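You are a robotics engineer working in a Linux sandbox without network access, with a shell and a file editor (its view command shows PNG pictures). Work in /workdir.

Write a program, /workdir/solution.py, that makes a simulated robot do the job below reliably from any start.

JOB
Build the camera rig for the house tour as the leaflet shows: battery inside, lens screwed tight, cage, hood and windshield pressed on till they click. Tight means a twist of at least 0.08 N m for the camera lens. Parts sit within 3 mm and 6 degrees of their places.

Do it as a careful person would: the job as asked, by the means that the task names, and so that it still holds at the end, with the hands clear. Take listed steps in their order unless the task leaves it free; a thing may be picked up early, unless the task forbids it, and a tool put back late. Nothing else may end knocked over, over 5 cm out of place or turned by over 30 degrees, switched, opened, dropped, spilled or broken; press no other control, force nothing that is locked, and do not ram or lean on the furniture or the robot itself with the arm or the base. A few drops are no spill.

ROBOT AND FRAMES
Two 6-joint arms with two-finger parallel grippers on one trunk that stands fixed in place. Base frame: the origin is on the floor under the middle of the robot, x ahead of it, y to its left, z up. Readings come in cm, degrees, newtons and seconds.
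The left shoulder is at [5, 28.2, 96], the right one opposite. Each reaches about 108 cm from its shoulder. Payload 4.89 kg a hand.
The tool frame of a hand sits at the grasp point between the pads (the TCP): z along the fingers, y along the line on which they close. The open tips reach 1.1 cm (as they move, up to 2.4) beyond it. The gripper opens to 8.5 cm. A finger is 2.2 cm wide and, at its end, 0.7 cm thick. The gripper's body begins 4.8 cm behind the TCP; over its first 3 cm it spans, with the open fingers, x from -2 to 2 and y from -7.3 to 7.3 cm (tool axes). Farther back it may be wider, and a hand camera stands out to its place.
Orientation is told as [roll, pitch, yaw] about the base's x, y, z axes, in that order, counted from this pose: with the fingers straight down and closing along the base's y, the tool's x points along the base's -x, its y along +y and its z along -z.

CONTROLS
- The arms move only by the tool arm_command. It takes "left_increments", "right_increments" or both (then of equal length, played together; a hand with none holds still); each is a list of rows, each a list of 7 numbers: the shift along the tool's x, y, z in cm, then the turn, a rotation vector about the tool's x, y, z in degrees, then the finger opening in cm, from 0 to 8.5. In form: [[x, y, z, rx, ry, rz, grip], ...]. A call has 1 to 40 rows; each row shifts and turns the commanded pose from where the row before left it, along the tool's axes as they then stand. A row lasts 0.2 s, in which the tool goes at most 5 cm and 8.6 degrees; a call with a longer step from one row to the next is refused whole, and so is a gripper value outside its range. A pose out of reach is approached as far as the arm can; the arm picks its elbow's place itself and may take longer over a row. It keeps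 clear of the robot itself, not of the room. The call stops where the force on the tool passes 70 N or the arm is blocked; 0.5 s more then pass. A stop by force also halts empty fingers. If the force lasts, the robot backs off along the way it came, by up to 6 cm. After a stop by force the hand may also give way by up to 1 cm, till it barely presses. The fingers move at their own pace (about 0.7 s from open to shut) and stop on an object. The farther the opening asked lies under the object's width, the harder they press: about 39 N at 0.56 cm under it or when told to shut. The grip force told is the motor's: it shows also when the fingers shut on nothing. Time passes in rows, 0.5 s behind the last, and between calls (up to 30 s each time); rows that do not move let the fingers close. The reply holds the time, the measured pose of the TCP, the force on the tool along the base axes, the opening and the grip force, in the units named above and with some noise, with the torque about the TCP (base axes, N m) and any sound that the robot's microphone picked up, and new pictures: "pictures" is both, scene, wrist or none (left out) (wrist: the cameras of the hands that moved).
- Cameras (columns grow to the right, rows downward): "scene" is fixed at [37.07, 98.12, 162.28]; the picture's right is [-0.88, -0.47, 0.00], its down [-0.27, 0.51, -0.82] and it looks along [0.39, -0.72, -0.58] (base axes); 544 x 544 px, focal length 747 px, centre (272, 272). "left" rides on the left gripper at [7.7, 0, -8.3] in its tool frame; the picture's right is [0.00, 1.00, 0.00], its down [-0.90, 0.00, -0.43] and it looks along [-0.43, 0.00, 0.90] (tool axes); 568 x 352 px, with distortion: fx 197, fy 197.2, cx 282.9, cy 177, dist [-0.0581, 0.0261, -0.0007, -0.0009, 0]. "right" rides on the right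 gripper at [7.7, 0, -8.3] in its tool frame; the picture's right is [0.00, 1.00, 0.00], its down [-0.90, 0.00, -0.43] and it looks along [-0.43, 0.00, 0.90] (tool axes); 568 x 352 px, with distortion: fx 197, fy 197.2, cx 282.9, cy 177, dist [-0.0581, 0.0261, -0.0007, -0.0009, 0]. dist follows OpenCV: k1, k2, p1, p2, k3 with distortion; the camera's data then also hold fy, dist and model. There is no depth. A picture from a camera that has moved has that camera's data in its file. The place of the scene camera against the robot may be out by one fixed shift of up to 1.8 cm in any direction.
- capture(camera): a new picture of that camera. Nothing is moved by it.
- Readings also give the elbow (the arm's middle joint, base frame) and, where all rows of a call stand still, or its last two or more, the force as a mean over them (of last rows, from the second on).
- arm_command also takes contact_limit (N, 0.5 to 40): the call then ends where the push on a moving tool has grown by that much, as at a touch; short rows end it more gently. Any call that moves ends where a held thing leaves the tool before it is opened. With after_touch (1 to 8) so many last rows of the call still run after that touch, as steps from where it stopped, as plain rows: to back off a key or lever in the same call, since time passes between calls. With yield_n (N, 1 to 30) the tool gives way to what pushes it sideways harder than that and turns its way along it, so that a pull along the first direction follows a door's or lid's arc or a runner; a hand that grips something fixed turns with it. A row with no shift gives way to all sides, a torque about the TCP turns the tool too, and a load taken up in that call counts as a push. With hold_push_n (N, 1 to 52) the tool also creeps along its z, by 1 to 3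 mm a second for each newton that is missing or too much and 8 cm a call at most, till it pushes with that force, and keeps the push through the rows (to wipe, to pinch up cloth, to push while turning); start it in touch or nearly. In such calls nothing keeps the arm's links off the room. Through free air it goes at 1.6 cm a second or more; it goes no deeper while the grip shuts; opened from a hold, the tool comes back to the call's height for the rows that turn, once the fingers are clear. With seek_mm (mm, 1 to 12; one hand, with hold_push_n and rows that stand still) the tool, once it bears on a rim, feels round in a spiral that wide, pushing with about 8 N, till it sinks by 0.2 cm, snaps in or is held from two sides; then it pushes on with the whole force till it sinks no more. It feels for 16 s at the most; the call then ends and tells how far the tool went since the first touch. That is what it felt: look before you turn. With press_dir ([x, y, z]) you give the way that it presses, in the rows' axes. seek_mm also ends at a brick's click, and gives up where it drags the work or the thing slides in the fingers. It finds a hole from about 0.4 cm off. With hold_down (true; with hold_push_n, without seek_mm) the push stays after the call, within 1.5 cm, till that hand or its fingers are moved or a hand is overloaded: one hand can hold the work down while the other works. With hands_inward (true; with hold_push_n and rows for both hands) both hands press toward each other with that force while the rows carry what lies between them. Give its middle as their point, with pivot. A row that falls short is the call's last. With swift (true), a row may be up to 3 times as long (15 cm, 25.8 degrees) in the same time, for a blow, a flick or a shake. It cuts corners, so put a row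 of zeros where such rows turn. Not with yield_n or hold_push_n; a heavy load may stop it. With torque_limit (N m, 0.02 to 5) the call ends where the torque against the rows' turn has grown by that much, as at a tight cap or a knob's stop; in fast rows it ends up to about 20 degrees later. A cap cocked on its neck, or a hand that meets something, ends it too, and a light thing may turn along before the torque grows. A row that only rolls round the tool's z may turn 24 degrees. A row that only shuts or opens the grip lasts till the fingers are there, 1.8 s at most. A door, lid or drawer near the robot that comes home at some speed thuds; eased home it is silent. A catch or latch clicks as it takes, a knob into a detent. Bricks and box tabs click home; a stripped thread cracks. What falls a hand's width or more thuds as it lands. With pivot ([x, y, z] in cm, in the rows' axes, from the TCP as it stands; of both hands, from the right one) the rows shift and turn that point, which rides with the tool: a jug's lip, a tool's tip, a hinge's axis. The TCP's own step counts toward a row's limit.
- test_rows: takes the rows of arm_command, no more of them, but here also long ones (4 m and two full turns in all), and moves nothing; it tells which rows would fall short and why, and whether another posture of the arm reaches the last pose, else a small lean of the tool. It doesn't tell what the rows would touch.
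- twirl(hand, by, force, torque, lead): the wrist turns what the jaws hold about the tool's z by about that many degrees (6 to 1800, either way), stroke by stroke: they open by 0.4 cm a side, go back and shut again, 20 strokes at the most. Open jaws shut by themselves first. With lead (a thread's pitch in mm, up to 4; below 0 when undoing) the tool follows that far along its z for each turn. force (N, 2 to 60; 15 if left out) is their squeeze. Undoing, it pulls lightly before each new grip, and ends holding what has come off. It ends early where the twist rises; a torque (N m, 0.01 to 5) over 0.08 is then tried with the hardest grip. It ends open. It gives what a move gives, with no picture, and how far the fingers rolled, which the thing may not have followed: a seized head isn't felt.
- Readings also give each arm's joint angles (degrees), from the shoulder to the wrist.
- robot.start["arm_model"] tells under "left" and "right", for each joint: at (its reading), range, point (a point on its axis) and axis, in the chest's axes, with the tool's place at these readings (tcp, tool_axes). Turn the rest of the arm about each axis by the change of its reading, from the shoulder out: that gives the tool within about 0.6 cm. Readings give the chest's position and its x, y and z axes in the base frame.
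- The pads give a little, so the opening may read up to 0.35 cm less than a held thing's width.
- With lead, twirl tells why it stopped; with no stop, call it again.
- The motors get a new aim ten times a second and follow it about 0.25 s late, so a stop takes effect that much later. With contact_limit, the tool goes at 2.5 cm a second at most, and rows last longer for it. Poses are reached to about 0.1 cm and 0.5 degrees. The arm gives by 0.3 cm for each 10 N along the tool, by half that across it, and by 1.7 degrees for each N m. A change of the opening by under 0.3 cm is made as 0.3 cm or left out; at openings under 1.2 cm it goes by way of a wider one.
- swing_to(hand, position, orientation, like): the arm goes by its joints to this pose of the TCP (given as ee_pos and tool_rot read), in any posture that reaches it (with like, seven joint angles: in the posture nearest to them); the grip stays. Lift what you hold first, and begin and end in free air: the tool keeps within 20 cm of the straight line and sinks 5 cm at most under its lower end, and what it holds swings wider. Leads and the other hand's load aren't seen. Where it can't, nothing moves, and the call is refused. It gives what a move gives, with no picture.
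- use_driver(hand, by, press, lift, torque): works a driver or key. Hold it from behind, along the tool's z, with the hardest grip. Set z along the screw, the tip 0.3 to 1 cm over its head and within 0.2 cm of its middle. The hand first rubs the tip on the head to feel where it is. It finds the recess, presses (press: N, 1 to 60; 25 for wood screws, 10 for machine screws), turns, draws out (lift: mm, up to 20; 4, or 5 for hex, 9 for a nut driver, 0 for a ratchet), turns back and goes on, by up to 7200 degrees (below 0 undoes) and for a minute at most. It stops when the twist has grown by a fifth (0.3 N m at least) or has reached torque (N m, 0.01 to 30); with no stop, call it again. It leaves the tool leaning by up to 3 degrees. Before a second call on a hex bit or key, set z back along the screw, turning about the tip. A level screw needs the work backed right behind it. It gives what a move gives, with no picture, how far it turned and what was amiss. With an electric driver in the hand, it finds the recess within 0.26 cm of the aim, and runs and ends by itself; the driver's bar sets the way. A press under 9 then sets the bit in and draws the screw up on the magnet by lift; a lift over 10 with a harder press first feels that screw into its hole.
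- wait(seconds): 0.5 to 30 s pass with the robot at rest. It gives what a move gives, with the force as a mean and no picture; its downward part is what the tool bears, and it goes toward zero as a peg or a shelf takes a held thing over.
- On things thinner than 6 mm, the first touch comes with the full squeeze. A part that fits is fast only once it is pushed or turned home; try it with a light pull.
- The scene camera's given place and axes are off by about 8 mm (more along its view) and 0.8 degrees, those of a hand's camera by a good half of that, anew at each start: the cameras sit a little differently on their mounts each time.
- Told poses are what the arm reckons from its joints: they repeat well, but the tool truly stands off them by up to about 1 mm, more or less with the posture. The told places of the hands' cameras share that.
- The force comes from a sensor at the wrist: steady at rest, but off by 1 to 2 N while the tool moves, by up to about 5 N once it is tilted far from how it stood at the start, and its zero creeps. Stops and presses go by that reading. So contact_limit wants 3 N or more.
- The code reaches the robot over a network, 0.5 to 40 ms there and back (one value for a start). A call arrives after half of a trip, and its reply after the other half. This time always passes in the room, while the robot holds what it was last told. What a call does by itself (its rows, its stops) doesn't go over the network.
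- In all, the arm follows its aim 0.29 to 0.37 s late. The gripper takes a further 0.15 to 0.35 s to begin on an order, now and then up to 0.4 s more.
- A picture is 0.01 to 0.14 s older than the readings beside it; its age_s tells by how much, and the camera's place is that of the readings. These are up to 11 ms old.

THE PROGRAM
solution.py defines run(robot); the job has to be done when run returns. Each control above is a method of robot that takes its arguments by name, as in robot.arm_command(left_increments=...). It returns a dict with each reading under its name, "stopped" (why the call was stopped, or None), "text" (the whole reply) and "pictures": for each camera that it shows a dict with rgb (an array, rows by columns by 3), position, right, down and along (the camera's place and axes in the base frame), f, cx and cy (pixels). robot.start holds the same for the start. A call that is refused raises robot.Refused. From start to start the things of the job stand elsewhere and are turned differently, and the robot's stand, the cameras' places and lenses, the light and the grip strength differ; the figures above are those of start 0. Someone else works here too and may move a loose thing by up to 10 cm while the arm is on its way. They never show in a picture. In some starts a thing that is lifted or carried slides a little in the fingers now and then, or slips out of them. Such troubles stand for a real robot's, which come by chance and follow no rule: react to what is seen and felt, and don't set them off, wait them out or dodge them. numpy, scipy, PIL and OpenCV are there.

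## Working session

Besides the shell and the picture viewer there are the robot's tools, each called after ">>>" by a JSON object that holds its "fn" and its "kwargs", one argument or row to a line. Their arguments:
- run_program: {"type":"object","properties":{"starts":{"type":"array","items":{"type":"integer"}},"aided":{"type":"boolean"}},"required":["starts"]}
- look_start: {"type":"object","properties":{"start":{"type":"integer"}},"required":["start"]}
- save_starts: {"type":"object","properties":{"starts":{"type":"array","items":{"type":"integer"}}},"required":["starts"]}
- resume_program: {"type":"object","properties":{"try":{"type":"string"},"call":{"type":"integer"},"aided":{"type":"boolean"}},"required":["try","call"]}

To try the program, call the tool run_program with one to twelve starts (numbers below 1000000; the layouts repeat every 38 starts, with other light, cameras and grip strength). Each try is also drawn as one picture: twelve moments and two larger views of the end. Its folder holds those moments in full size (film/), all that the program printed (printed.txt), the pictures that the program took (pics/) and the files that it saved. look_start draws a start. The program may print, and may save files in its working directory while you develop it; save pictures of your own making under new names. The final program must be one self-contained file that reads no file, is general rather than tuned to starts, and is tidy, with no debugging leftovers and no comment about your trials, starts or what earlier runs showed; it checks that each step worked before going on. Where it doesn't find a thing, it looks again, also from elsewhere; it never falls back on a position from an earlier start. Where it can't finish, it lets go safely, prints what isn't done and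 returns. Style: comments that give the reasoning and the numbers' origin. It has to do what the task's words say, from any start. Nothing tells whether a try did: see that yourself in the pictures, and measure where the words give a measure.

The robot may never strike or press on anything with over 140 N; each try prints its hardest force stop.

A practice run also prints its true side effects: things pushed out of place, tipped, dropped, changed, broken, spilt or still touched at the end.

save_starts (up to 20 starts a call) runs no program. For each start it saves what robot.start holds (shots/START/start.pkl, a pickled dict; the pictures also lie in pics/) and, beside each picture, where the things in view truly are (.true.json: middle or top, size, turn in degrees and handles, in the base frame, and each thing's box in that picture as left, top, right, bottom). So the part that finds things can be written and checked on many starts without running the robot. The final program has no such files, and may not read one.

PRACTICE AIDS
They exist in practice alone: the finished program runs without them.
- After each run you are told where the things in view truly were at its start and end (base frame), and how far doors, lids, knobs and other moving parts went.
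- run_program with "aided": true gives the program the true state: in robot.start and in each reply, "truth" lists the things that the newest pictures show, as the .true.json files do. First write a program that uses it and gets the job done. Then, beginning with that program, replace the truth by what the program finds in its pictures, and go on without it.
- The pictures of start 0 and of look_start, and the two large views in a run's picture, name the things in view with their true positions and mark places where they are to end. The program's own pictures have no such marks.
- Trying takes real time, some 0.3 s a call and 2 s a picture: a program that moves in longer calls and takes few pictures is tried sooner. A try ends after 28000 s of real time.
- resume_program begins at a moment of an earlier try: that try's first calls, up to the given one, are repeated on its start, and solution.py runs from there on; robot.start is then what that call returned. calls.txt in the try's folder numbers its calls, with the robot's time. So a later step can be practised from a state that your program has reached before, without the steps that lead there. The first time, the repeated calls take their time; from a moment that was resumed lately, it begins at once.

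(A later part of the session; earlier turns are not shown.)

```bash
cd /workdir; cat src/e_*.py src/f_*.py 
```

```text
# ----------------------------------------------------------------------------------------------
# The things of the job. Sizes are measured from close pictures and with the gripper's jaws.
# ----------------------------------------------------------------------------------------------

TABLE_TOP, BOARD_TOP = 74.0, 74.8
FILTER_SLOT = shift(-7, -7.5, 0.8) @ turn(Z, 90)        # on the right board


def tripod_solids():
    """The origin is on the table under the column; the single leg points back, along +y."""
    solids = walls((3.56, 2.96), (2.5, 1.9), (5.2, 10.0), BLACK)
    solids += [box(3.56, 2.96, (4.0, 5.2), BLACK),
               Turned([(0, 2.4), (2.4, 2.4), (2.4, 4.0), (0, 4.0)], BLACK)]
    leg = [(r, y, z) for r, width, heights in ((1.5, 2.24, (2.2, 3.83)), (9.23, 1.42, (0.4, 1.08)))
           for y in span(width) for z in heights]
    return solids + [Block(apply(turn(Z, a), leg), GREY) for a in (90, 210, 330)]


def cage_solids():
    """The origin is under the skirt; the round socket is at -x, the square shoe at +x."""
    return (walls((4.58, 3.98), (3.66, 3.06), (0, 2.85), RED)
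            + walls((3.66, 3.06), (2.8, 2.2), (1.15, 2.85), RED)
            + walls((6.48, 3.98), (5.73, 3.33), (3.4, 4.57), RED)
            + walls((2.38, 2.38), (1.48, 1.48), (3.4, 4.97), METAL, (6.9, 0))
            + [box(16.4, 3.98, (2.85, 3.4), RED),
               Turned([(1.3, 3.4), (1.3, 5.18), (0.86, 5.18), (0.86, 3.4)], BLACK, (-6.7, 0))])


def camera_solids():
    """The origin is on the back; the lens mount faces +z, the red button +y."""
    button = [(1.7 + 0.52 * np.cos(a), y, 1.58 + 0.52 * np.sin(a))
              for a in np.radians(np.arange(22.5, 360, 45)) for y in (2.7, 2.8)]
    return [box(5.6, 5.54, (0, 3.19), PALE), box(4.37, (-1.31, 2.36), (-0.02, 0), BLACK),
            Turned([(1.64, 3.19), (1.64, 3.2), (0, 3.2)], BLACK, (0, 0.57)),
            Turned([(1.19, 3.2), (1.19, 3.62), (0, 3.62)], METAL, (0, 0.57)),
            Turned([(0.82, 3.62), (0.82, 3.72), (0, 3.72)], GREEN, (0, 0.57)), Block(button, RED)]


def light_solids():
    """The origin is under the foot; the panel and the rails for the filter face -y."""
    solids = [box(1.38, 1.38, (0, 2.16), BLACK), box(5.38, (-1.0, 1.16), (2.16, 6.44), BLACK),
              box(4.75, (-1.7, -1.0), (2.16, 2.55), BLACK),
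              box(4.75, (-1.7, -1.41), (2.55, 2.89), BLACK),
              box(4.0, (-1.02, -1.0), (2.86, 6.26), PANEL)]
    for side in (1, -1):
        solids += [box((side * 2.375, side * 2.69), (-1.7, -1.0), (2.16, 6.44), BLACK),
                   box((side * 2.04, side * 2.375), (-1.7, -1.41), (2.89, 6.44), BLACK)]
    return solids


def ring(outer, inner, top, centre):
    return Turned([(outer, 0.8), (outer, top), (inner, top), (inner, 0.8)], BOARD, centre)


SOLIDS = {
    "table": [box(80, 125, (-3, 0), TABLE)],
    "left board": [box(25, 24, (0, 0.8), BOARD),
                   *walls((2.95, 3.55), (1.95, 2.55), (0.8, 2.0), BOARD, (-7, -7))],
    "right board": [box(25, 24, (0, 0.8), BOARD), ring(1.65, 0.85, 2.4, (6, -1)),
                    ring(0.65, 0, 2.0, (6, -8)),
                    *walls((2.5, 2.5), (1.5, 1.5), (0.8, 2.2), BOARD, (6, 7)),
                    *walls((1.4, 5.7), (0.4, 4.7), (0.8, 2.0), BOARD, (-7, -7.5))],
    "leaflet": [box((0.5, 19.5), 42, (0, 0.15), PAPER), box((14, 14.2), 26, (0, 24), PAPER),
                Block([(x + d, y, z) for y in span(42.1) for x, z in ((0, 0.1), (14.9, 26.6))
                       for d in (0, 0.15)], PAPER)],
    "tripod": tripod_solids(),
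    "battery": [box(2.4, 1.8, (0, 6.2), BLUE)],
    "cage": cage_solids(),
    "camera": camera_solids(),
    "lens": [Turned([(0, 0.65), (1.22, 0.65), (1.22, 0), (1.61, 0), (1.66, 2.0)], BLACK),
             Turned([(1.66, 2.0), (1.66, 2.2)], METAL),
             Turned([(1.66, 2.2), (1.62, 2.36), (1.33, 2.36), (1.33, 3.0), (1.1, 3.0)], BLACK),
             Turned([(1.1, 3.0), (0, 3.05)], GLASS)],
    "hood": [Turned([(1.45, 0), (1.81, 0), (1.81, 0.72), (2.04, 0.72), (2.04, 2.0), (1.68, 2.0),
                     (1.68, 0.8), (1.45, 0.8), (1.45, 0)], GREY)],
    "light": light_solids(),
    "filter": [Block([(side * x, y, z) for side in (1, -1) for y in span(0.28)
                      for x, z in ((2.3, 0), (2.3, 4.82), (1.91, 5.32))], ORANGE)],
    "microphone": [Turned([(0, 0), (0.77, 0), (0.77, 3.82)], BLACK),
                   Turned([(0, 3.82), (1.1, 3.82), (1.1, 4.25), (0.8, 4.25), (0.8, 7.85),
                           (0.6, 8.15), (0, 8.15)], METAL)],
    "windshield": [Turned([(0, 3.9), (0.85, 3.9), (0.85, 0), (1.4, 0), (1.69, 0.42), (1.69, 4.14),
                           (1.55, 4.79), (1.18, 5.39), (0, 5.7)], YELLOW)],
}
BULKS = {
    "table": crate(80, 125, (-74, 0)),
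    "left board": crate(25, 24, (0, 0.8)) + crate(2.95, 3.55, (0, 2.0)).at(shift(-7, -7)),
    "right board": sum((crate(x, y, (0, top)).at(shift(*centre)) for x, y, top, centre in (
        (25, 24, 0.8, (0, 0)), (3.3, 3.3, 2.4, (6, -1)), (1.3, 1.3, 2.0, (6, -8)),
        (2.5, 2.5, 2.2, (6, 7)), (1.4, 5.7, 2.0, (-7, -7.5)))), NOTHING),
    "leaflet": crate((0, 9), 42, (0, 30.5)).at(turn(Y, 29.3)) + crate((8, 19.5), 42, (0, 14)),
    "tripod": sum((crate(8.6, 2.24, 1.2).at(turn(Z, a) @ shift(5.0, 0, 2.0) @ turn(Y, 19.5))
                   for a in (90, 210, 330)), crate(3.56, 2.96, (4, 10)) + crate(4.8, 4.8, (0, 4))),
    "battery": crate(2.4, 1.8, (0, 6.2)),
    "cage": (crate(4.58, 3.98, (0, 2.85)) + crate(16.4, 3.98, (2.85, 3.4))
             + crate(6.48, 3.98, (3.4, 4.57)) + crate((5.71, 8.09), 2.38, (3.4, 4.97))
             + crate((-8.0, -5.4), 2.6, (3.4, 5.18))),
    "camera": (crate(5.6, 5.54, (0, 3.2)) + crate(2.4, (-0.63, 1.77), (3.2, 3.72))
               + crate((0.8, 2.6), (2.7, 2.9), (0.7, 2.5))),     # no finger may near the button
    "lens": drum(1.66, (0, 3.0)),
    "hood": drum(2.04, (0, 2.0)),
    "light": sum((crate(x, (-1.7, -1.0), z) for x, z in (
        (5.38, (2.16, 2.89)), ((2.04, 2.69), (2.16, 6.44)), ((-2.69, -2.04), (2.16, 6.44)))),
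        crate(1.38, 1.38, (0, 2.16)) + crate(5.38, (-1.0, 1.16), (2.16, 6.44))),
    "filter": crate(4.6, 0.28, (0, 5.32)),
    "microphone": crate(1.6, 1.6, (0, 8.15)) + crate(2.2, 2.2, (3.65, 4.45)),
    "windshield": drum(1.69, (0, 5.7)),
}


class Thing:
    """Something on the table. spins: how many turns about its z leave it the same. ups: which of
    its own directions may point up when it lies about; with none it only ever stands flat."""

    def __init__(self, name, spins=1, ups=(), yaws=range(0, 360, 15)):
        self.name, self.shape, self.bulk, self.ups = name, Shape(SOLIDS[name]), BULKS[name], ups
        self.symmetries = turn(Z, np.arange(0, 360, 360 / spins))
        self.stances = np.zeros((0, 4, 4))
        for up in ups or [Z]:
            for T in turn(Z, yaws) @ inv(frame((0, 0, 0), up, Y if up[0] else X)):
                if not (gap(T @ self.symmetries, self.stances[:, None])[1] < 1).any():
                    self.stances = np.r_[self.stances, [T]]
        self.pose, self.doubted = None, False
        self.views = []         # the pictures that show it where it is now

    @property
    def middle(self):
        return apply(self.pose, self.shape.middle)

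    @property
    def upended(self):
        return self.pose @ shift(z=self.shape.high[2]) @ turn(Y, 180)

    def like(self, T, other):
        """Of the poses that look just like T, the one that is nearest to the other."""
        if len(self.symmetries) > 2:
            return frame(T[:3, 3], T[:3, 2], align(other[:3, 2], T[:3, 2])[:3, :3] @ other[:3, 0])
        return (T @ self.symmetries)[gap(T @ self.symmetries, other)[1].argmin()]


# ----------------------------------------------------------------------------------------------
# Pictures
# ----------------------------------------------------------------------------------------------

# Where a hand's camera is meant to sit in the tool frame (x: picture's right, z: its view).
CAMERA_MOUNT = frame((7.7, 0, -8.3), (-0.4304, 0, 0.9026), Y)


# Each paint's colours from full light to deep shade, with their share in per cent. They are read
# from the hands' pictures after scaling these so that the table's median colour is WOOD.
WOOD = (200, 153, 100)
SWATCHES = {
    BLACK: "5e5a58:12 67503a:5 403b39:15 34261c:29 2f251e:31 180b0a:2 0f0d0c:6",
    GREY: "848080:64 5b504a:14 523f31:16 332e2a:5",
    PALE: "b4afac:70 857669:12 7b6c5e:12 64503f:6",
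    METAL: "c2bab6:13 857972:19 8b7056:9 64564a:22 5e4d3e:23 654933:7 3f1814:6",
    RED: "ec8b81:8 da5349:7 ae2c22:26 752b1c:11 85180c:11 711610:30 4b0604:6",
    BLUE: "8392b5:11 526b9b:13 4166a0:14 635f68:11 625551:9 3d455d:25 3c3c47:17",
    GLASS: "c8c7cb:6 7b7980:9 53535f:16 47495a:18 393f53:51",
    GREEN: "e6e8eb:6 737a76:11 44514d:14 304340:14 28423f:21 213e3c:26 193d3c:7",
    ORANGE: "d2a779:5 ba854d:11 b87d3d:19 bc7b34:15 b97226:21 9b5c20:17 915621:12",
    YELLOW: "c3a260:8 c7aa4f:11 c0a23b:15 bd9e2e:28 916a17:13 7f5c25:11 7f5919:14",
    PANEL: "a5906e:44 847051:32 725d3e:16 5e5141:8",
    PAPER: "c8bcb2:83 95695f:5 6c6157:12",
    BOARD: "c8b28e:95 69533a:5",
    TABLE: "d6ae84:10 cea06c:15 c79661:30 be8d58:45",
    ROOM: "918379:14 786d67:42 635851:19 5e4e41:14 4f2a17:3 292523:8",
}
# Colours are compared by brightness, warmth and greenness, each in units of its usual scatter.
TONES = np.array([[1 / 3, 1, -0.5], [1 / 3, 0, 1], [1 / 3, -1, -0.5]]) / [0.16, 0.1, 0.04]


def tone(colours):
    return (np.log(np.add(colours, 15.0)) @ TONES).astype(np.float32)


PAINT_TONES = [tone([list(bytes.fromhex(s[:6])) for s in text.split()]) for text in SWATCHES.values()]
PAINT_SHARES = [[int(s[7:]) for s in text.split()] for text in SWATCHES.values()]
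MEAN_TONES = np.array([np.average(t, 0, s) for t, s in zip(PAINT_TONES, PAINT_SHARES)])
# A face that looks up is brighter than an upright one, which the table's wood tints warm.
LIT = np.array([3.5, -3.0, 0.0])


def paint_odds(colours):
    """The log likelihood of each colour (n, 3) under each paint: (n, paints)."""
    tones = tone(colours)
    odds = np.zeros((len(SWATCHES), len(tones)), np.float32)
    for paint in SWATCHES:
        for swatch, share in zip(PAINT_TONES[paint], PAINT_SHARES[paint]):
            apart = tones - swatch
            # Student's t with five degrees of freedom: its long tails forgive odd light.
            odds[paint] += share / (1 + np.einsum("ij,ij->i", apart, apart) / 5) ** 4
    return np.log(odds.T + 0.02 * odds.mean(0)[:, None] + 0.01)


class Eye:
    """A hand's camera: its lens, how it sits off its told place, and its colour cast."""

    def __init__(self, picture):
        self.size = np.array(np.shape(picture["rgb"])[1::-1])
        self.focal = np.array([picture["f"], picture.get("fy", picture["f"])])
        self.centre = np.array([picture["cx"], picture["cy"]])
        self.dist = np.array(picture.get("dist", np.zeros(5)), float)
        self.error = np.eye(4)
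        self.gain = np.ones(3, np.float32)
        # One ray for each square of 2 x 2 pixels, in the camera's own frame.
        grid = np.stack(np.meshgrid(*(np.arange(0.5, n, 2) for n in self.size)), -1)
        flat = cv2.undistortPointsIter(((grid - self.centre) / self.focal).reshape(-1, 1, 2),
                                       np.eye(3), self.dist, None, None, (3, 20, 1e-7))[:, 0]
        self.rays, self.grid_shape = unit(np.c_[flat, np.ones(len(flat))]), grid.shape[:2]

    def pixels(self, points):
        """Where points in the camera's own frame are seen (OpenCV's lens model)."""
        depth = np.maximum(points[..., 2], 0.5)
        x, y = (np.clip(points[..., i] / depth, -2, 2) for i in (0, 1))
        k1, k2, p1, p2, k3 = self.dist.tolist()
        r2 = x * x + y * y
        near = np.minimum(r2, 3.2)      # the model holds only out to the picture's corners
        scale = 1 + near * (k1 + near * (k2 + near * k3))
        (cx, cy), (fx, fy) = self.centre.tolist(), self.focal.tolist()
        return np.stack([cx + fx * (x * scale + 2 * p1 * x * y + p2 * (r2 + 2 * x * x)),
                         cy + fy * (y * scale + 2 * p2 * x * y + p1 * (r2 + 2 * y * y))], -1)

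    def inside(self, pixels, margin=0):
        (u, v), (right, bottom) = np.moveaxis(pixels, -1, 0), (self.size - 1 - margin).tolist()
        return (u >= margin) & (u <= right) & (v >= margin) & (v <= bottom)


class View:
    """One picture, with the robot as it stood in it."""

    def __init__(self, picture, eye, robot_bulk, pads):
        self.rgb = np.asarray(picture["rgb"], np.uint8)
        self.told = frame(np.array(picture["position"]), picture["along"], picture["right"])
        self.eye, self.robot_bulk, self.pads = eye, robot_bulk, pads
        self.arm_error = np.eye(4)
        self.drawn = {}

    @property
    def pose(self):
        return self.told @ self.arm_error @ self.eye.error

    def project(self, points):
        return self.eye.pixels(apply(inv(self.pose), points))

    def image(self):
        return self.rgb.astype(np.float32) / 255

    def colours(self):
        """The picture at half its size, one row for each of the eye's rays."""
        small = cv2.resize(self.rgb, self.eye.grid_shape[::-1], interpolation=cv2.INTER_AREA)
        return small.reshape(-1, 3).astype(np.float32)

    def odds(self):
        return paint_odds(self.colours * self.eye.gain)

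    def edge_maps(self):
        """For eight directions and each of the eye's rays: how clear an edge crosses there."""
        level = cv2.GaussianBlur(self.image.mean(2), (0, 0), 1.5) + 0.1
        down, right = np.gradient(cv2.GaussianBlur(self.image, (0, 0), 0.8), axis=(0, 1))
        change = np.array([np.linalg.norm(right * np.cos(a) + down * np.sin(a), axis=2)
                           for a in np.arange(8, dtype=np.float32) * np.pi / 8])
        clear = np.clip((change - 1.5 * np.roll(change, 4, 0)) / level / 0.08, 0, 1)
        return ndimage.maximum_filter(clear, (1, 2, 2))[:, 1::2, 1::2].reshape(8, -1)

    def draw(self, thing):
        """Depth and paint along each of the eye's rays, of one thing or (None) of the robot."""
        T = self.pose if thing is None else inv(thing.pose) @ self.pose
        if thing not in self.drawn or not np.allclose(self.drawn[thing][0], T, atol=0.004):
            rays = self.eye.rays @ T[:3, :3].T
            if thing is None:
                depth, paint = self.robot_bulk.grown(0.1).cast(T[:3, 3], rays), ROOM
            else:
                depth, _, paint = thing.shape.cast(T[:3, 3], rays)
            hit = np.flatnonzero(np.isfinite(depth))
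            self.drawn[thing] = T, hit, depth[hit], np.broadcast_to(paint, depth.shape)[hit]
        return self.drawn[thing][1:]


class Backdrop:
    """What a view should show of the things that are known, to weigh guesses against."""

    def __init__(self, view, things):
        self.view, self.back = view, inv(view.pose)
        self.depth = np.full(len(view.eye.rays), 500.0, np.float32)
        self.paint = np.full(len(view.eye.rays), ROOM)
        for thing in [None, *things]:
            hit, depth, paint = view.draw(thing)
            nearer = depth < self.depth[hit]
            self.depth[hit[nearer]], self.paint[hit[nearer]] = depth[nearer], paint[nearer]
        # A single pixel counts for 3 at most, since neighbouring ones err together.
        known = view.odds[np.arange(len(self.paint)), self.paint]
        # What is seen against a known part, or against the leaflet's print, counts for less.
        most = np.where(self.paint <= PAPER, 0.7, 3).astype(np.float32)
        self.gains = np.clip(view.odds - known[:, None], -3, most[:, None])

    def cells(self, points):
        """For points in the camera's frame: the number of the ray, and whether they are seen."""
        eye = self.view.eye
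        pixels = eye.pixels(points)
        seen = eye.inside(pixels) & (points[..., 2] > 3)
        column, row = np.moveaxis(((pixels + 0.5) / 2).astype(np.int32), -1, 0)
        cell = (row * eye.grid_shape[1] + column) * seen
        distance = np.sqrt(np.einsum("...i,...i->...", points, points))
        return cell, seen & (distance < self.depth[cell] + 0.5)
```

```bash
cd /workdir; cat src/g_*.py src/h_*.py 
```

```text
# ----------------------------------------------------------------------------------------------
# Fine fitting: things and cameras are moved till the models' edges lie on those in the pictures
# ----------------------------------------------------------------------------------------------

class Freedom:
    """A way in which some things may be off together: sigma holds how far, in cm along and in
    degrees about the axes of the pivot."""

    def __init__(self, things, pivot, sigma):
        self.things, self.pivot, self.sigma = things, pivot.copy(), np.array(sigma, float)
        self.moved = np.zeros(6)

    def move(self, step):
        self.moved += step
        D = self.pivot @ small_move(step) @ inv(self.pivot)
        self.pivot = squared(D @ self.pivot)
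        for thing in self.things:
            thing.pose = squared(D @ thing.pose)


def small_move(step):
    return pose(step[..., :3]) @ turn(step[..., 3:])


def loose(thing, cm=1.0, degrees=10.0):
    return Freedom([thing], thing.pose @ pose(thing.shape.middle), [cm] * 3 + [degrees] * 3)


def standing(things, cm=1.0, degrees=10.0):
    """Flat on the table: free to slide and turn, but hardly to lift or lean."""
    return Freedom(things, things[0].pose, [cm, cm, 0.01, 0.05, 0.05, degrees])


def first_hit(eye, rays, bulk, things):
    """Along each ray: the distance to the robot's bulk or to one of the things, and its paint."""
    depth, paint = bulk.cast(eye, rays), np.full(len(rays), ROOM)
    for thing in things:
        back = inv(thing.pose)
        distance, _, hit = thing.shape.cast(apply(back, eye), rays @ back[:3, :3].T)
        paint, depth = np.where(distance < depth, hit, paint), np.minimum(distance, depth)
    return depth, paint


class Edges:
    """The edge points of one shape that one view should show, and the change of tone at each."""

    def __init__(self, view, shape, T, bulk, others):
        eye, self.view = view.pose[:3, 3], view
        distance = np.linalg.norm(apply(T, shape.middle) - eye)
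        step = 1 + int(distance / 25) + int(shape.radius / 12)      # about 3 pixels apart
        points, across, paints, normals = shape.outline(apply(inv(T), eye), step)
        # An edge needs two free pixels on either side.
        aside = across * 2 * distance / view.eye.focal[0]
        rays = apply(T, np.vstack([points - aside, points + aside])) - eye
        depth, behind = first_hit(eye, unit(rays), bulk, others)
        seen = (depth > np.linalg.norm(rays, axis=1) - 0.1).reshape(2, -1).all(0)
        seen &= view.eye.inside(view.project(apply(T, points)), 5)
        lit = np.where(paints < 0, 0, np.clip(normals @ T[2, :3], 0, 1) - 0.4)
        paints = np.where(paints < 0, behind.reshape(2, -1), paints)
        tones = MEAN_TONES[paints] + lit[..., None] * LIT
        change = (tones[1] - tones[0]) * ~np.isin(paints, (ROOM, PAPER)).any(0)[:, None]
        self.points, self.across, self.change = points[seen], across[seen], change[seen]

    def measure(self, T, sigma):
        """For each point: how many pixels across the edge the picture has it, how clearly, and
        how the point's pixel would follow a shift in the base frame."""
        points, view = apply(T, self.points), self.view
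        pixels = view.project(points)
        slope = np.stack([view.project(points + 1e-3 * e) - pixels for e in (X, Y, Z)], -1) / 1e-3
        across = self.across @ T[:3, :3].T
        along = unit((slope @ np.cross(across, points - view.pose[:3, 3])[..., None])[..., 0])
        normal = along[:, ::-1] * [1, -1]
        normal *= np.sign((normal[:, None] @ slope @ across[..., None])[:, 0])
        offsets = np.arange(-3 * sigma - 1.5, 3 * sigma + 1.51, 0.5)
        line = (pixels[:, None] + offsets[:, None] * normal[:, None]).astype(np.float32)
        profile = np.mean([cv2.remap(view.image, line + np.float32(k * along[:, None]), None,
                                     cv2.INTER_CUBIC, borderMode=cv2.BORDER_REPLICATE)
                           for k in (-1, 0, 1)], 0)
        gradient = 2 * ndimage.gaussian_filter1d(profile, 1.2, 1, order=1)
        level = ndimage.gaussian_filter1d(profile, 3, 1)
        change = np.linalg.norm(gradient, axis=2)
        # An edge hardly counts where its tone goes against a clear expectation, as does that of
        # a thin rim's other side.
        agrees = (unit(gradient / (level + 0.06) @ TONES) @ unit(self.change)[..., None])[..., 0]
        sure = np.clip(np.linalg.norm(self.change, axis=1, keepdims=True) / 2 - 0.5, 0, 1)
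        trust = 1 - sure * np.clip(0.5 - 1.5 * agrees, 0, 0.9)
        contrast = change / (level.mean(2) + 0.1)
        # Of the steepest places take the nearest one that is clear; grain stays under 0.015.
        peak = (change[:, 1:-1] > change[:, :-2]) & (change[:, 1:-1] >= change[:, 2:])
        merit = peak * (trust * np.minimum(contrast, 0.12)
                        * np.exp(-0.5 * (offsets / sigma) ** 2))[:, 1:-1]
        k, each = merit.argmax(1) + 1, np.arange(len(points))
        before, top, after = (change[each, k + i] for i in (-1, 0, 1))
        between = np.clip(0.5 * (before - after) / np.minimum(before - 2 * top + after, -1e-9), -1, 1)
        clear = np.clip((contrast[each, k] - 0.015) / 0.08, 0, 1) * trust[each, k] * (merit.max(1) > 0)
        return points, offsets[k] + 0.5 * between, clear, (normal[..., None] * slope).sum(1)


def lever(pivot, points, slope):
    """How the pixels follow a small move along and about the axes of the pivot."""
    slope = slope @ pivot[:3, :3]
    return np.c_[slope, np.radians(np.cross(apply(inv(pivot), points), slope))]


def fit(views, freedoms, scene, sigmas=(3, 2.5, 2, 1.7, 1.4, 1.2, 1, 0.8, 0.8), arm_error=0.05, calibrate=False):
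    """Gauss-Newton on the edges, which are looked for within ever fewer pixels (sigmas).

    Each picture's own place may be off by arm_error cm. With calibrate, the cameras' seats on
    their mounts are found too, for which the finger pads in each picture serve as marks.
    Returns for each thing the share of its edges that the pictures show where they should be."""
    things = list(dict.fromkeys(thing for f in freedoms for thing in f.things))
    eyes = list(dict.fromkeys(view.eye for view in views)) if calibrate else []
    unknowns = freedoms + views + eyes
    column = {unknown: 6 * i + np.arange(6) for i, unknown in enumerate(unknowns)}
    spread = np.concatenate([f.sigma for f in freedoms]
                            + [[arm_error] * 3 + [2 * arm_error] * 3] * len(views)
                            + [[1.0] * 6] * len(eyes))
    for view in views:
        view.arm_error = np.eye(4)
    for turn_number, sigma in enumerate(sigmas):
        if turn_number % 3 == 0:
            seen = [(thing, None, Edges(view, thing.shape, thing.pose, view.robot_bulk,
                                        [t for t in scene if t is not thing]))
                    for view in views for thing in things]
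            seen += [(None, T, Edges(view, PAD_SHAPE, T, PAD_ROOT.at(T), []))
                     for view in views if calibrate for T in view.pads]
        so_far = np.concatenate([f.moved for f in freedoms] + [
            np.r_[E[:3, 3], turn_vector(E)]
            for E in [view.arm_error for view in views] + [eye.error for eye in eyes]])
        H, b = np.diag(spread ** -2.0), -so_far / spread ** 2
        found = {thing: [] for thing in things}
        for thing, T, edges in seen:
            if len(edges.points) < 4:
                continue
            view = edges.view
            points, off, clear, slope = edges.measure(thing.pose if thing else T, sigma)
            levers = {f: lever(f.pivot, points, slope) for f in freedoms if thing in f.things}
            if thing:
                levers[view] = -lever(view.pose, points, slope)
                found[thing].append(np.minimum(2 * clear, 1) * (np.abs(off) < 1))
            if calibrate:
                levers[view.eye] = -lever(view.pose, points, slope)
            J, at = np.hstack(list(levers.values())), np.concatenate([column[u] for u in levers])
            weight = clear / (1 + (off / (0.6 * sigma)) ** 2) * (1.0 if thing else 0.15)
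            H[np.ix_(at, at)] += J.T @ (J * weight[:, None])
            b[at] += J.T @ (weight * off)
        step = np.linalg.solve(H, b)
        for f in freedoms:
            f.move(step[column[f]])
        for view in views:
            view.arm_error = view.arm_error @ small_move(step[column[view]])
        for eye in eyes:
            eye.error = eye.error @ small_move(step[column[eye]])
    return {thing: np.concatenate(shares + [np.zeros(5)]).mean() for thing, shares in found.items()}


# ----------------------------------------------------------------------------------------------
# Searching: guesses at a thing's pose are weighed by how much better they explain the colours
# ----------------------------------------------------------------------------------------------

# All that the hands' cameras can survey, in cells of 1 cm: their x and y.
FIELD = np.stack(np.meshgrid(np.arange(45, 150.0), np.arange(-85, 86.0), indexing="ij"), -1)


def weigh(shape, guesses, backdrops, count=64):
    """For each guessed pose: the gain in log likelihood times the area that it covers (cm2, as a
    mean over the views), the mean gain of a visible point, and how many views' worth is seen."""
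    points, paints, areas = shape.faces
    total, gain, seen = np.zeros((3, len(guesses)))
    for backdrop in backdrops:
        T = (backdrop.back @ guesses).astype(np.float32)
        middle = apply(T, shape.middle[None])[:, 0]
        some = np.flatnonzero(middle[:, 2] + shape.radius > 0.45 * np.linalg.norm(middle, axis=1))
        axes = T[some, :3, :3]
        side = ((middle[some, None] @ axes)[:, 0] @ -DIRECTIONS.T).argmax(1)
        cell, visible = backdrop.cells(
            points[side, :count] @ np.swapaxes(axes, 1, 2) + T[some, None, :3, 3])
        mean = (backdrop.gains[cell, paints[side, :count]] * visible).mean(1)
        total[some] += mean * areas[side]
        gain[some] += mean
        seen[some] += visible.mean(1)
    return total / (seen + 0.15 * len(backdrops)), gain / (seen + 0.02), seen


def lowest(shape, poses):
    return (poses[..., 2, :3] @ shape.hull.T).min(-1) + poses[..., 2, 3]


def climb(shape, guesses, backdrops, sigma, rounds=10, count=64):
    """Improves each guess by random steps along and about the base's axes: every round moves to
    the mean of its best tenth, and the next one draws its steps 0.78 times as long."""
    random = np.random.default_rng(0)
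    each = np.arange(len(guesses))[:, None]
    for shrunk in 0.78 ** np.arange(rounds):
        pivots = pose(apply(guesses, shape.middle[None]))
        steps = random.normal(size=(len(guesses), 120, 6)) * sigma * shrunk
        tried = pivots @ small_move(steps) @ inv(pivots) @ guesses[:, None]
        scores = weigh(shape, tried.reshape(-1, 4, 4), backdrops, count)[0].reshape(steps.shape[:2])
        if sigma[2]:        # nothing reaches into the table
            scores -= shape.radius ** 2 * np.maximum(TABLE_TOP - 0.1 - lowest(shape, tried), 0)
        step = steps[each, np.argsort(-scores)[:, :12]].mean(1, keepdims=True)
        guesses = (pivots @ small_move(step) @ inv(pivots))[:, 0] @ guesses
    return guesses


def weigh_edges(thing, guesses, views, scene):
    """For guesses near the thing's pose: by how much its edges are clearer than chance."""
    total = np.zeros(len(guesses))
    for view in views:
        backdrop, maps = Backdrop(view, [t for t in scene if t is not thing]), view.edge_maps
        points, across, _, _ = thing.shape.outline(apply(inv(thing.pose), view.pose[:3, 3]), 3)
        before, after = (view.project(apply(thing.pose, points + d * across)) for d in (0, 0.01))
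        way = np.round(np.arctan2(*(after - before).T[::-1]) * 8 / np.pi).astype(int) % 8
        for some in np.array_split(np.arange(len(guesses)), len(guesses) // 2000 + 1):
            T = (backdrop.back @ guesses[some]).astype(np.float32)
            cell, seen = backdrop.cells(points.astype(np.float32) @ np.swapaxes(T[:, :3, :3], 1, 2)
                                        + T[:, None, :3, 3])
            total[some] += ((maps[way, cell] - 0.25) * seen).sum(1)
    return total


def get_used_to(eye, views):
    """First estimates of a camera's colour cast and of its shift on the mount, from pictures
    of the table that were all taken with the jaws equally open."""
    wood = []
    for view in views:
        T = view.pose
        rays = eye.rays @ T[:3, :3].T
        x, y, _ = (T[:3, 3] + rays * (TABLE_TOP - T[2, 3]) / np.minimum(rays[:, 2:], -1e-6)).T
        ahead = (x > 66) & (x < 100) & (np.abs(y) < 55)     # mostly table, wherever it stands
        ahead[view.draw(None)[0]] = False
        wood.append(view.colours[ahead])
    wood = np.vstack(wood)
    warmth = tone(wood)[:, 1]
    eye.gain = (WOOD / np.median(wood[warmth > np.median(warmth) - 1], 0)).astype(np.float32)
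    # The fingers are where no picture shows wood. Their outline must have wood on its outside only.
    free = np.any([view.odds[:, [TABLE, BOARD]].max(1) > view.odds[:, [BLACK, GREY]].max(1) + 1
                   for view in views], 0).reshape(eye.grid_shape)
    points, outward = [], []
    for T in inv(views[0].told) @ views[0].pads:
        on_pad, across, paints, _ = PAD_SHAPE.outline(inv(T)[:3, 3])
        side = (paints[1] < 0) * 1.0 - (paints[0] < 0)
        points.append(apply(T, on_pad[side != 0]))
        outward.append((across * side[:, None])[side != 0] @ T[:3, :3].T)
    points, outward, best = np.vstack(points), np.vstack(outward), np.zeros(3)
    for step in (0.25, 0.1, 0.04):
        shifts = best + step * np.array(list(itertools.product(range(-7, 8), repeat=3))) * [1, 1, 1.7]
        outside, inside = (ndimage.map_coordinates(1.0 * free, np.moveaxis(eye.pixels(
            points + sign * (step + 0.05) * outward - shifts[:, None])[..., ::-1] - 0.5, -1, 0) / 2,
            order=1) for sign in (1, -1))
        best = shifts[(outside - inside).sum(1).argmax()]
    eye.error = pose(best)


def gain_map(backdrops, paints, height):
    """For each cell of the FIELD, this high over the table: how much one of the paints gains."""
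    points = np.dstack([FIELD, np.full(FIELD.shape[:2], TABLE_TOP + height)])
    total, seen = np.zeros((2, *FIELD.shape[:2]))
    for backdrop in backdrops:
        cell, visible = backdrop.cells(apply(backdrop.back, points))
        total[visible] += backdrop.gains[cell[visible]][:, paints].max(-1)
        seen += visible
    return total / (seen + 1)


def find_table(table, views):
    """The table stands square to the robot; it is where a rectangle of its size holds most wood."""
    wood = gain_map([Backdrop(view, []) for view in views], [TABLE, BOARD], 0)
    size = (table.shape.high - table.shape.low)[:2].round().astype(int)
    best = ndimage.uniform_filter(wood, size, mode="constant").argmax()
    table.pose = shift(*FIELD.reshape(-1, 2)[best], TABLE_TOP)
    return fit(views, [standing([table])], [table], (5, 4, 3, 2, 1.5), 0.3)[table]


def likely_places(thing, backdrops, where, level, count=60):
    """Spots where the views show one of the thing's paints unexplained."""
    radius, paints = thing.shape.radius, np.unique(thing.shape.faces[1])
    best = np.max([ndimage.gaussian_filter(gain_map(backdrops, paints, level + height), radius / 6)
                   for height in ((0.6, 1.8, 3.1, 4.6) if thing.ups else (0.6,))], 0)
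    best[~where] = -np.inf
    places = []
    while len(places) < count and best.max() > -np.inf:
        places.append(FIELD.reshape(-1, 2)[best.argmax()])
        best[np.linalg.norm(FIELD - places[-1], axis=-1) < 1 + radius / 10] = -np.inf
    return np.array(places)


def distinct(thing, guesses, scores, count):
    """The best guesses that do not stand for the same pose, nor all for the same place.
    Most things are found upright, so every other pick favours that."""
    kept, scores = [], scores.copy()
    middles = apply(guesses, thing.shape.middle[None])[:, 0]
    upright = np.where(guesses[:, 2, 2] > 0.8, 1, 0.4)
    while len(kept) < count and scores.max() > -np.inf:
        kept.append((scores * upright ** (len(kept) % 2)).argmax())
        near = np.flatnonzero(np.linalg.norm(middles - middles[kept[-1]], axis=1)
                              < 1 + thing.shape.radius / 2)
        turned = gap(guesses[kept[-1]] @ thing.symmetries, guesses[near, None])[1].min(1)
        scores[near] *= 0.9
        scores[near[turned < 35]] = -np.inf
    return guesses[kept]


def settle_on(thing, guesses, views, scene, backdrops):
    """Fits the edges from each guess and keeps the pose that colours and edges back best."""
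    results = []
    for guess in guesses:
        thing.pose = guess
        freedom = loose(thing) if thing.ups else standing([thing])
        support = fit(views, [freedom], scene, arm_error=0.05 if thing.ups else 0.15)[thing]
        score, gain, _ = weigh(thing.shape, thing.pose[None], backdrops, 400)
        usual = 1.15 if thing.pose[2, 2] > 0.8 else 1       # most things are found upright
        results.append((score[0] * support * usual, gain[0], support, thing.pose))
    _, gain, support, thing.pose = max(results, key=lambda result: result[0])
    return gain, support


def search(thing, views, scene, where, level):
    """Looks for the thing, in every way that it may lie, at this level over cells of the FIELD."""
    shape, others = thing.shape, [t for t in scene if t is not thing]
    backdrops = [Backdrop(view, others) for view in views]
    stances = pose(-apply(thing.stances, shape.middle[None])[:, 0] * [1, 1, 0]) @ thing.stances
    stances[:, 2, 3] += TABLE_TOP + level + (0.4 - lowest(shape, stances) if thing.ups else 0)
    places = likely_places(thing, backdrops, where, level)
    guesses = (pose(np.c_[places, np.zeros(len(places))])[:, None] @ stances).reshape(-1, 4, 4)
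    count = 32 if shape.radius < 12 else 200
    guesses = distinct(thing, guesses, weigh(shape, guesses, backdrops, count)[0], 14)
    reach = 0.5 + shape.radius / 12
    sigma = [reach, reach, 0.5, 12, 12, 12] if thing.ups else [reach, reach, 0, 0, 0, 8]
    guesses = climb(shape, guesses, backdrops, np.array(sigma), 10, 2 * count)
    scores = weigh(shape, guesses, backdrops, 400)[0]
    cells = (apply(guesses, shape.middle[None])[:, 0, :2] - FIELD[0, 0]).T
    scores *= ndimage.map_coordinates(1.0 * where, cells, order=1) > 0
    best = scores >= scores.max() - 0.35 * abs(scores.max())
    near = [view for view in views if view.eye.inside(view.project(
        apply(guesses[best], shape.middle[None])), -20 * shape.radius).any()]
    guesses = distinct(thing, guesses[best], scores[best], 5)
    gain, support = settle_on(thing, guesses, near, scene, backdrops)
    if gain > 0.5 and support < 0.7 and thing.ups:      # colours hardly tell how a box is turned
        spun = thing.pose @ turn(Z, np.arange(0, 360 / len(thing.symmetries), 45))
        gain, support = settle_on(thing, spun, near, scene, backdrops)
    return gain, support
```

```bash
cd /workdir; cat src/i_*.py src/j_*.py 
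```

```text
# ----------------------------------------------------------------------------------------------
# The parts: where each belongs and how it can be gripped
# ----------------------------------------------------------------------------------------------

class Grip:
    """Poses of the TCP in a part's frame that close on the same two faces, with their costs.
    shut: the opening to ask for, which sets the squeeze. flush: the tips must reach the table."""

    def __init__(self, width, poses, costs, shut=0.0, flush=False):
        self.width, self.poses, self.costs = width, poses, costs
        self.shut, self.flush = shut, flush
        self.opening = min(width + 1.4, 8.5)
        self.bulk = finger_bulk(width + 0.1) + hand_bulk(self.opening)


def find_grasps(part, across, *extents):
    """The Grip on two faces of a box in the part's frame; across numbers the closing axis.

    For each direction of approach, in steps of 15 degrees, it keeps the fingertip positions with
    the best hold: of all, and of those that stay over the table or over the host's rim."""
    ends, closing = np.array([span(extent) for extent in extents], float), np.eye(3)[across]
    grip = Grip(np.ptp(ends[across]), None, None, part.squeeze)
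    ends[across] = ends[across].mean()
    cells = [np.linspace(a, b, int((b - a) / 0.2) + 1) for a, b in ends]
    face = np.array(list(itertools.product(*cells)))
    # A round part touches along a line, which holds about as well as a strip of 1.5 cm.
    cell_area = np.prod([b - a or 1.5 for a, b in np.delete(ends, across, 0)]) / len(face)
    floors = [(up, (part.shape.hull @ up).min() + margin) for up in part.ups or [Z]
              for margin in (0.25, 0.9)]
    floors += [(part.way, (part.shape.hull @ part.way).min() + part.rim + 0.2)]
    first = frame(ends.mean(1), np.roll(closing, 1), np.roll(closing, 2))
    poses, costs = [], []
    for F in (first @ turn(Y, a) @ turn(Z, b) for a in range(0, 360, 15) for b in (0, 180)):
        x, _, z = apply(inv(F), face).T
        tips = np.array(list(itertools.product(np.arange(-8, 9) * 0.35, [0],
                                               z.min() + np.arange(0.6, 5, 0.1))))
        aside, behind = 1.1 - np.abs(x - tips[:, :1]), tips[:, 2:] - z
        touch = np.clip(np.minimum(aside, np.minimum(behind, 3.76 - behind)) / 0.5, 0, 1)
        area = touch.sum(1) * cell_area
        tips, touch, area = tips[area > 0.4], touch[area > 0.4], area[area > 0.4]
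        # Weight and push twist the part in the jaws unless they pass through the touched patch.
        touch /= touch.sum(1, keepdims=True)
        arm = touch @ face - part.shape.middle * Z
        cost = (1.5 / area + 0.3 * np.abs(touch @ x - tips[:, 0]) + 0.05 * np.linalg.norm(arm, axis=1)
                + 0.4 * np.linalg.norm(np.cross(arm, part.way), axis=1))
        tried = F @ pose(tips - fingertip(grip.width) * Z)
        for error in (-0.3, 0.3):       # the hand may come in this far to one side
            cost[grip.bulk.at(tried @ shift(error)).clearance(part.bulk, 0.1) < 0.04] = np.inf
        hands = grip.bulk.at(tried)
        above = [np.isfinite(cost)] + [-hands.reach(-up) >= floor for up, floor in floors]
        best = {np.where(a & b, cost, np.inf).argmin()
                for a, b in itertools.combinations_with_replacement(above, 2)
                if (a & b & above[0]).any()}
        poses += [tried[k] for k in sorted(best)]
        costs += [cost[k] for k in sorted(best)]
    grip.poses, grip.costs = np.array(poses), np.array(costs)
    return grip


def edge_grip():
    """A filter that has fallen flat offers only its side edges, which get a gentle 18 N. The poses
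    are 5 mm short of the table; the rest is felt."""
    poses = [frame((0, side * (0.36 + fingertip(4.6)), z), -side * Y, way * Z)
             for z in (3.6, 1.7) for side in (1, -1) for way in (1, -1)]
    return Grip(4.6, np.array(poses), np.full(8, 2.0), shut=4.1, flush=True)


class Part(Thing):
    """seat: its pose on its host. It comes off along way, in its own frame, and is clear of the
    host after rim cm. faces: for find_grasps. push: the force that makes it click, if it does.
    slack: how far over its seat it is guided so well that it may be let go, to slide home.
    weight: in N, as the wrist reads it."""

    def __init__(self, name, host, seat, rim, faces, spins=1, ups=(), way=Z, push=0, squeeze=0.0,
                 slack=0.0, weight=0.9):
        super().__init__(name, spins, ups)
        self.host, self.seat, self.rim, self.way, self.slack = host, seat, rim, way, slack
        self.faces, self.push, self.squeeze, self.weight = faces, push, squeeze, weight
        self.fastens = bool(push) or name == "lens"
        self.on = self.fast = False
        self.approaches, self.shoved_from = 0, []     # since it was last picked up or shoved

    def grips(self):
        grips = [find_grasps(self, *faces) for faces in self.faces]
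        return grips + [edge_grip()] if self.name == "filter" else grips

    @property
    def home(self):
        return self.like(self.host.pose @ self.seat, self.pose)

    @property
    def height(self):
        """How far it is from its seat, along the way on."""
        return (inv(self.home) @ self.pose)[:3, 3] @ self.way

    @property
    def lodged(self):
        """Whether it sticks on or in its host, and so has to come off the way it goes on."""
        if self.pose is None or not (self.host and self.host.on):
            return False
        return bool(gap(self.pose, self.home)[0] < self.rim + 0.5
                    and angle_between(self.pose[:3, :3] @ self.way, self.home[:3, :3] @ self.way) < 35)


def make_parts():
    """The parts in the leaflet's order. Seats and rims were felt out with the robot's hand."""
    any_side, round_part = [Z, -Z, Y, -Y, X, -X], {"spins": 24, "ups": [Z, Y, -Z]}
    column, cell = (3.56, 2.96, (5.5, 10)), (2.4, 1.8, (0, 6.2))
    tripod = Part("tripod", None, None, 0, [(0, *column), (1, *column)], weight=4.0)
    battery = Part("battery", tripod, shift(z=5.2), 4.8, [(0, *cell), (1, *cell)], 2, [Z, Y, X],
                   slack=2.0)
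    cage = Part("cage", tripod, shift(z=8.8), 1.2,
                [(1, 4.58, 3.98, (0, 4.57)), (0, 6.48, 3.98, (3.4, 4.57)),
                 (0, 4.58, 3.98, (0, 2.85))], ups=any_side[:4], push=24, weight=1.4)
    body = (5.6, 5.54, (0, 3.19))
    camera = Part("camera", cage, shift(0, 1.6, 6.2) @ turn(X, 90), 1.17, [(0, *body), (1, *body)],
                  ups=any_side, way=Y, weight=2.0)
    lens = Part("lens", camera, shift(0, 0.57, 3.2), 0.55, [(0, 3.32, 0, (0.5, 2.28))], **round_part)
    hood = Part("hood", lens, shift(z=2.38), 0.65, [(0, 4.08, 0, (0.72, 2.0))], push=19,
                **round_part)
    light = Part("light", cage, shift(6.9, 0, 3.4), 1.57,
                 [(1, 4.0, (-1.0, 1.16), (2.9, 6.44)), (0, 5.38, (-1.7, 1.16), (2.16, 6.44))]
                 + [(1, rail, (-1.7, 1.16), (2.16, 6.44)) for rail in ((2.04, 2.69), (-2.69, -2.04))],
                 ups=any_side)
    gel = Part("filter", light, shift(0, -1.21, 2.55), 3.89, [(1, 4.0, 0.28, (0, 5.32))], 2,
               [Z, Y, X], slack=2.0)
    microphone = Part("microphone", cage, shift(-6.7, 0, 3.4), 1.78,
                      [(0, 1.6, 0, (4.3, 7.85)), (0, 1.6, 0, (0, 3.8))], **round_part)
    windshield = Part("windshield", microphone, shift(z=4.25), 3.9, [(0, 3.38, 0, (0.42, 4.14))],
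                      push=9, squeeze=2.3, **round_part)       # foam: 4 N at this opening
    return [tripod, battery, cage, camera, lens, hood, light, gel, microphone, windshield]


# ----------------------------------------------------------------------------------------------
# One arm with its gripper and camera
# ----------------------------------------------------------------------------------------------

class Trouble(Exception):
    """Something did not go as it should, so the table has to be looked at anew."""


class Hand:
    def __init__(self, robot, side):
        self.robot, self.side = robot, side
        self.kin, self.eye = Kinematics(robot.start, side), Eye(robot.start["pictures"][side])
        self.mirror = np.array([1, 1 if side == "left" else -1, 1])
        # The held part, the TCP's pose in its frame, and the opening that was asked to grip it.
        self.load = self.grasp = self.hold = None
        self.snaps = 0
        self.read(robot.start)
        self.aim, self.opening = self.T, self.width     # what the arm and the jaws were last told

    def read(self, reply):
        """Takes in a reply, and returns why the call was stopped."""
        side = self.side
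        axes = Rotation.from_euler("xyz", reply[side + "_tool_rot"], degrees=True).as_matrix()
        self.T = pose(reply[side + "_ee_pos"], axes @ FINGERS_DOWN)
        self.q = np.array(reply[side + "_joint angles"])[JOINTS]
        self.width = min(reply[side + "_width"], 8.5)
        self.pinch, self.borne = reply[side + "_gripper_force"], -reply[side + "_contact_force"][2]
        self.text = reply["text"]
        self.snaps += any("heard" in line and ("snap" in line or "click" in line)
                          for line in self.text.splitlines())
        if self.load:
            self.load.pose = self.T @ inv(self.grasp)
        return reply["stopped"]

    def take(self, part):
        self.load, self.grasp, self.hold = part, inv(part.pose) @ self.T, self.opening
        part.views, part.approaches, part.on, part.fast = [], 0, False, False

    @property
    def empty(self):
        """Jaws that have met nothing are either shut, or stand as asked without pressing."""
        return self.width < 0.12 or (self.pinch < 1.5 and self.width < self.opening + 0.12)

    def lose(self):
        """Rises from where the part may now lie, and counts its place as unknown."""
        part, self.load = self.load, None
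        part.pose = None
        self.line(shift(z=5) @ self.aim, 1.0, contact_limit=8)
        raise Trouble(f"the {part.name} has slipped out of the {self.side} hand")

    # What the arm can do

    def bulk(self):
        return arm_bulk(self.kin, self.q).grown(0.7) + hand_bulk(self.width).at(self.T)

    @property
    def laden(self):
        """The bulk of the hand and its load, in the tool's frame."""
        return hand_bulk(self.width) + (self.load.bulk.at(inv(self.grasp)) if self.load else NOTHING)

    def strain(self, q):
        """A cost that grows toward a stretched elbow, a folded wrist or a joint's end."""
        slack = np.min([q[:, 2] - 10, 75 - np.abs(q[:, 4] - 90),
                        np.minimum(q - self.kin.low, self.kin.high - q).min(1) - 4], 0)
        with np.errstate(invalid="ignore"):
            return np.where(slack > 0, np.exp(-slack / 8), np.inf)

    def room(self, poses, hand, obstacles, fold=0.4):
        """For each pose of the TCP, which carries the bulk hand: the gap to the obstacles. Minus
        infinity where it is out of reach, or where the hand is nearer than fold to the forearm."""
        q = self.kin.inverse(poses)
        gaps = np.full(len(q), -np.inf)
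        k = np.isfinite(self.strain(q))
        if k.any():
            forearm = bar(self.kin.points[2], self.kin.points[3], 4.5)
            whole = arm_bulk(self.kin, q[k]).grown(0.7) + hand.at(poses[k])
            folded = hand.at(inv(self.kin.links(q[k])[:, 2]) @ poses[k])
            gaps[k] = np.where(folded.clearance(forearm) > fold, whole.clearance(obstacles), -np.inf)
        return gaps

    def legs(self, stops, cm, degrees):
        """Poses through the stops in steps of at most this size. The TCP goes straight, while the
        hand turns as it would if the joints turned evenly. None if a stop is out of reach."""
        q, poses = self.kin.inverse(stops), []
        if np.isnan(q).any():
            return None
        for A, B, qa, qb in zip(stops, stops[1:], q, q[1:]):
            coarse = self.kin.forward(np.linspace(qa, qb, 21))
            turned = 20 * gap(coarse[:-1], coarse[1:])[1].max()
            count = int(max(gap(A, B)[0] / cm, turned / degrees)) + 1
            leg = self.kin.forward(np.linspace(qa, qb, count + 1))
            leg[:, :3, 3] = np.linspace(A[:3, 3], B[:3, 3], count + 1)
            poses += [*leg[1:-1], B, B]     # a row of rest keeps the corner from being cut
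        return np.array(poses)

    def route(self, goals, obstacles):
        """Stops on a way to the first of the goals that has one, or None. It keeps 1.5 cm clear, or
        as much as its ends allow. Low ways are tried first, so that a load would not fall far."""
        laden = self.laden

        def room(poses, sag):       # a load may have slid down unseen by this much
            gaps = self.room(poses, laden, obstacles, -0.5)
            if self.load:
                sunk = self.load.bulk.at(shift(z=-sag) @ poses @ inv(self.grasp))
                gaps = np.minimum(gaps, sunk.clearance(obstacles))
            return gaps

        goals = np.reshape(goals, (-1, 4, 4))
        goals = goals[room(goals, 0) > 0]
        if not len(goals):
            raise Trouble(f"the {self.side} hand has no room where it is to go")
        attempts = [(goal, n) for goal in goals for n in range(20)]
        attempts += zip(itertools.cycle(goals), range(20, 300))
        random = np.random.default_rng(0)
        for goal, attempt in attempts:
            ends = np.array([self.aim, goal])
            vias = pose(np.outer(ends[:, 2, 3].max() + 4 * (attempt - 1) - ends[:, 2, 3], Z)) @ ends
            if attempt > 6:     # backed off along the fingers, rolled and shifted at random
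                vias = (pose(random.normal((0, 0, 3), 2 + attempt / 25, (2, 3))) @ ends
                        @ pose(np.outer(random.uniform(-10, 0, 2), Z))
                        @ turn(Z, random.normal(0, attempt / 6, 2)))
            stops = np.array([self.aim, *vias, goal]) if attempt else ends
            poses = self.legs(stops, 1.0, 3.0)
            if poses is not None:
                sag = 2.5 if attempt < 100 else 0
                spare = np.nan_to_num(room(ends, sag), neginf=0.3) - 0.1
                away = gap(poses[:, None], ends)[0]
                # A start that seems to touch something has to be left quickly.
                need = spare + 0.2 * away + np.minimum(0.5 * away, np.maximum(-spare, 0))
                need = np.minimum(need.min(1), 1.5 if attempt < 150 else 0.8)
                if (room(poses, sag) >= need).all():
                    return stops
        return None

    # Moves

    def rows(self, aims, **options):
        """One call that leads the arm's aim through these poses; returns why it stopped, or None.

        Rows count from the last aim, which the arm misses by up to 0.5 mm and 0.25 degrees about
        each axis. Counting them from the measured pose would add that error a second time."""
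        chain = np.concatenate([[self.aim], aims])
        steps = inv(chain[:-1]) @ chain[1:]
        rows = np.c_[steps[:, :3, 3], turn_vector(steps), np.full(len(steps), self.opening)]
        increments = {self.side + "_increments": rows.tolist()}
        stopped = self.read(self.robot.arm_command(**increments, **options))
        touch = re.search(r"row (\d+).*row's line", stopped or "")
        self.aim = chain[int(touch[1])] if touch else chain[-1]
        if touch or "hold_push_n" in options:
            way = unit((self.aim - chain[int(touch[1]) - 1])[:3, 3]) if touch else self.aim[:3, 2]
            self.aim = pose(way * (way @ (self.T - self.aim)[:3, 3])) @ self.aim
        distance, angle = gap(self.aim, self.T)
        if (stopped and not touch) or distance > 1.5 or angle > 4:
            self.aim = self.T
        if self.load and self.opening == self.hold:
            if self.empty or self.hold == 0 and "left the tool" in (stopped or ""):
                self.lose()
        return stopped

    def follow(self, poses, again=4, **options):
        """Moves through the poses, a row for each; returns why it stopped, or None."""
        for first in range(0, len(poses), 40):
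            distance, angle = gap(self.aim, poses[first])
            if distance > 4.9 or angle > 8.4:
                return "the arm has fallen behind"
            stopped = self.rows(poses[first:first + 40], **options)
            if again and "left the tool" in (stopped or ""):    # said also of foam that gives way
                distance, angle = gap(self.aim, poses[first:first + 40])
                return self.follow(poses[first + (distance + angle / 2).argmin():], again - 1, **options)
            if stopped:
                return stopped
        return None

    def line(self, goal, step=2.0, **options):
        distance, angle = gap(self.aim, goal)
        count = int(max(distance / step, angle / 6)) + 1
        return self.follow(blend(self.aim, squared(goal), np.arange(1, count + 1) / count), **options)

    def settle(self, goal):
        """Goes straight to a near goal, and makes up for an aim that is not where it was thought."""
        for _ in range(3):
            if self.line(goal):
                raise Trouble(f"the {self.side} arm was stopped")
            distance, angle = gap(self.T, goal)
            if distance < 0.15 and angle < 0.9:
                break
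            self.aim = self.T

    def edge_away(self, obstacles):
        """Feels its way out of a tight spot or a strained posture, to the roomiest pose nearby."""
        steps = np.random.default_rng(1).normal(0, [2, 2, 2, 8, 8, 15], (300, 6))
        path = self.aim @ small_move(np.multiply.outer([0.25, 0.5, 0.75, 1], steps))
        gaps = np.array([self.room(poses, self.laden, obstacles, fold)
                         for poses, fold in zip(path, (-2, -1, 0, 1))])
        merit = np.maximum(gaps[:3], -1).sum(0) + gaps[3] - self.strain(self.kin.inverse(path[3]))
        self.line(path[3, merit.argmax()], 0.5, contact_limit=6)

    def travel(self, goals, obstacles):
        stops = self.route(goals, obstacles)
        if stops is None:
            self.edge_away(obstacles)
            stops = self.route(goals, obstacles)
        if stops is None:
            raise Trouble(f"the {self.side} arm finds no free way")
        if self.follow(self.legs(stops, 3.5, 7.0)):
            raise Trouble(f"the {self.side} arm was stopped on its way")
        distance, angle = gap(self.T, stops[-1])
        if distance > 0.15 or angle > 0.9:
            self.settle(stops[-1])

    def jaws(self, opening):
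        if opening != self.opening:
            self.opening = opening
            self.follow(self.aim[None])

    def twirl(self, **options):
        self.read(self.robot.twirl(hand=self.side, **options))
        self.aim, self.opening = self.T, self.width

    def picture(self):
        return self.robot.capture(camera=self.side)["pictures"][self.side]
```

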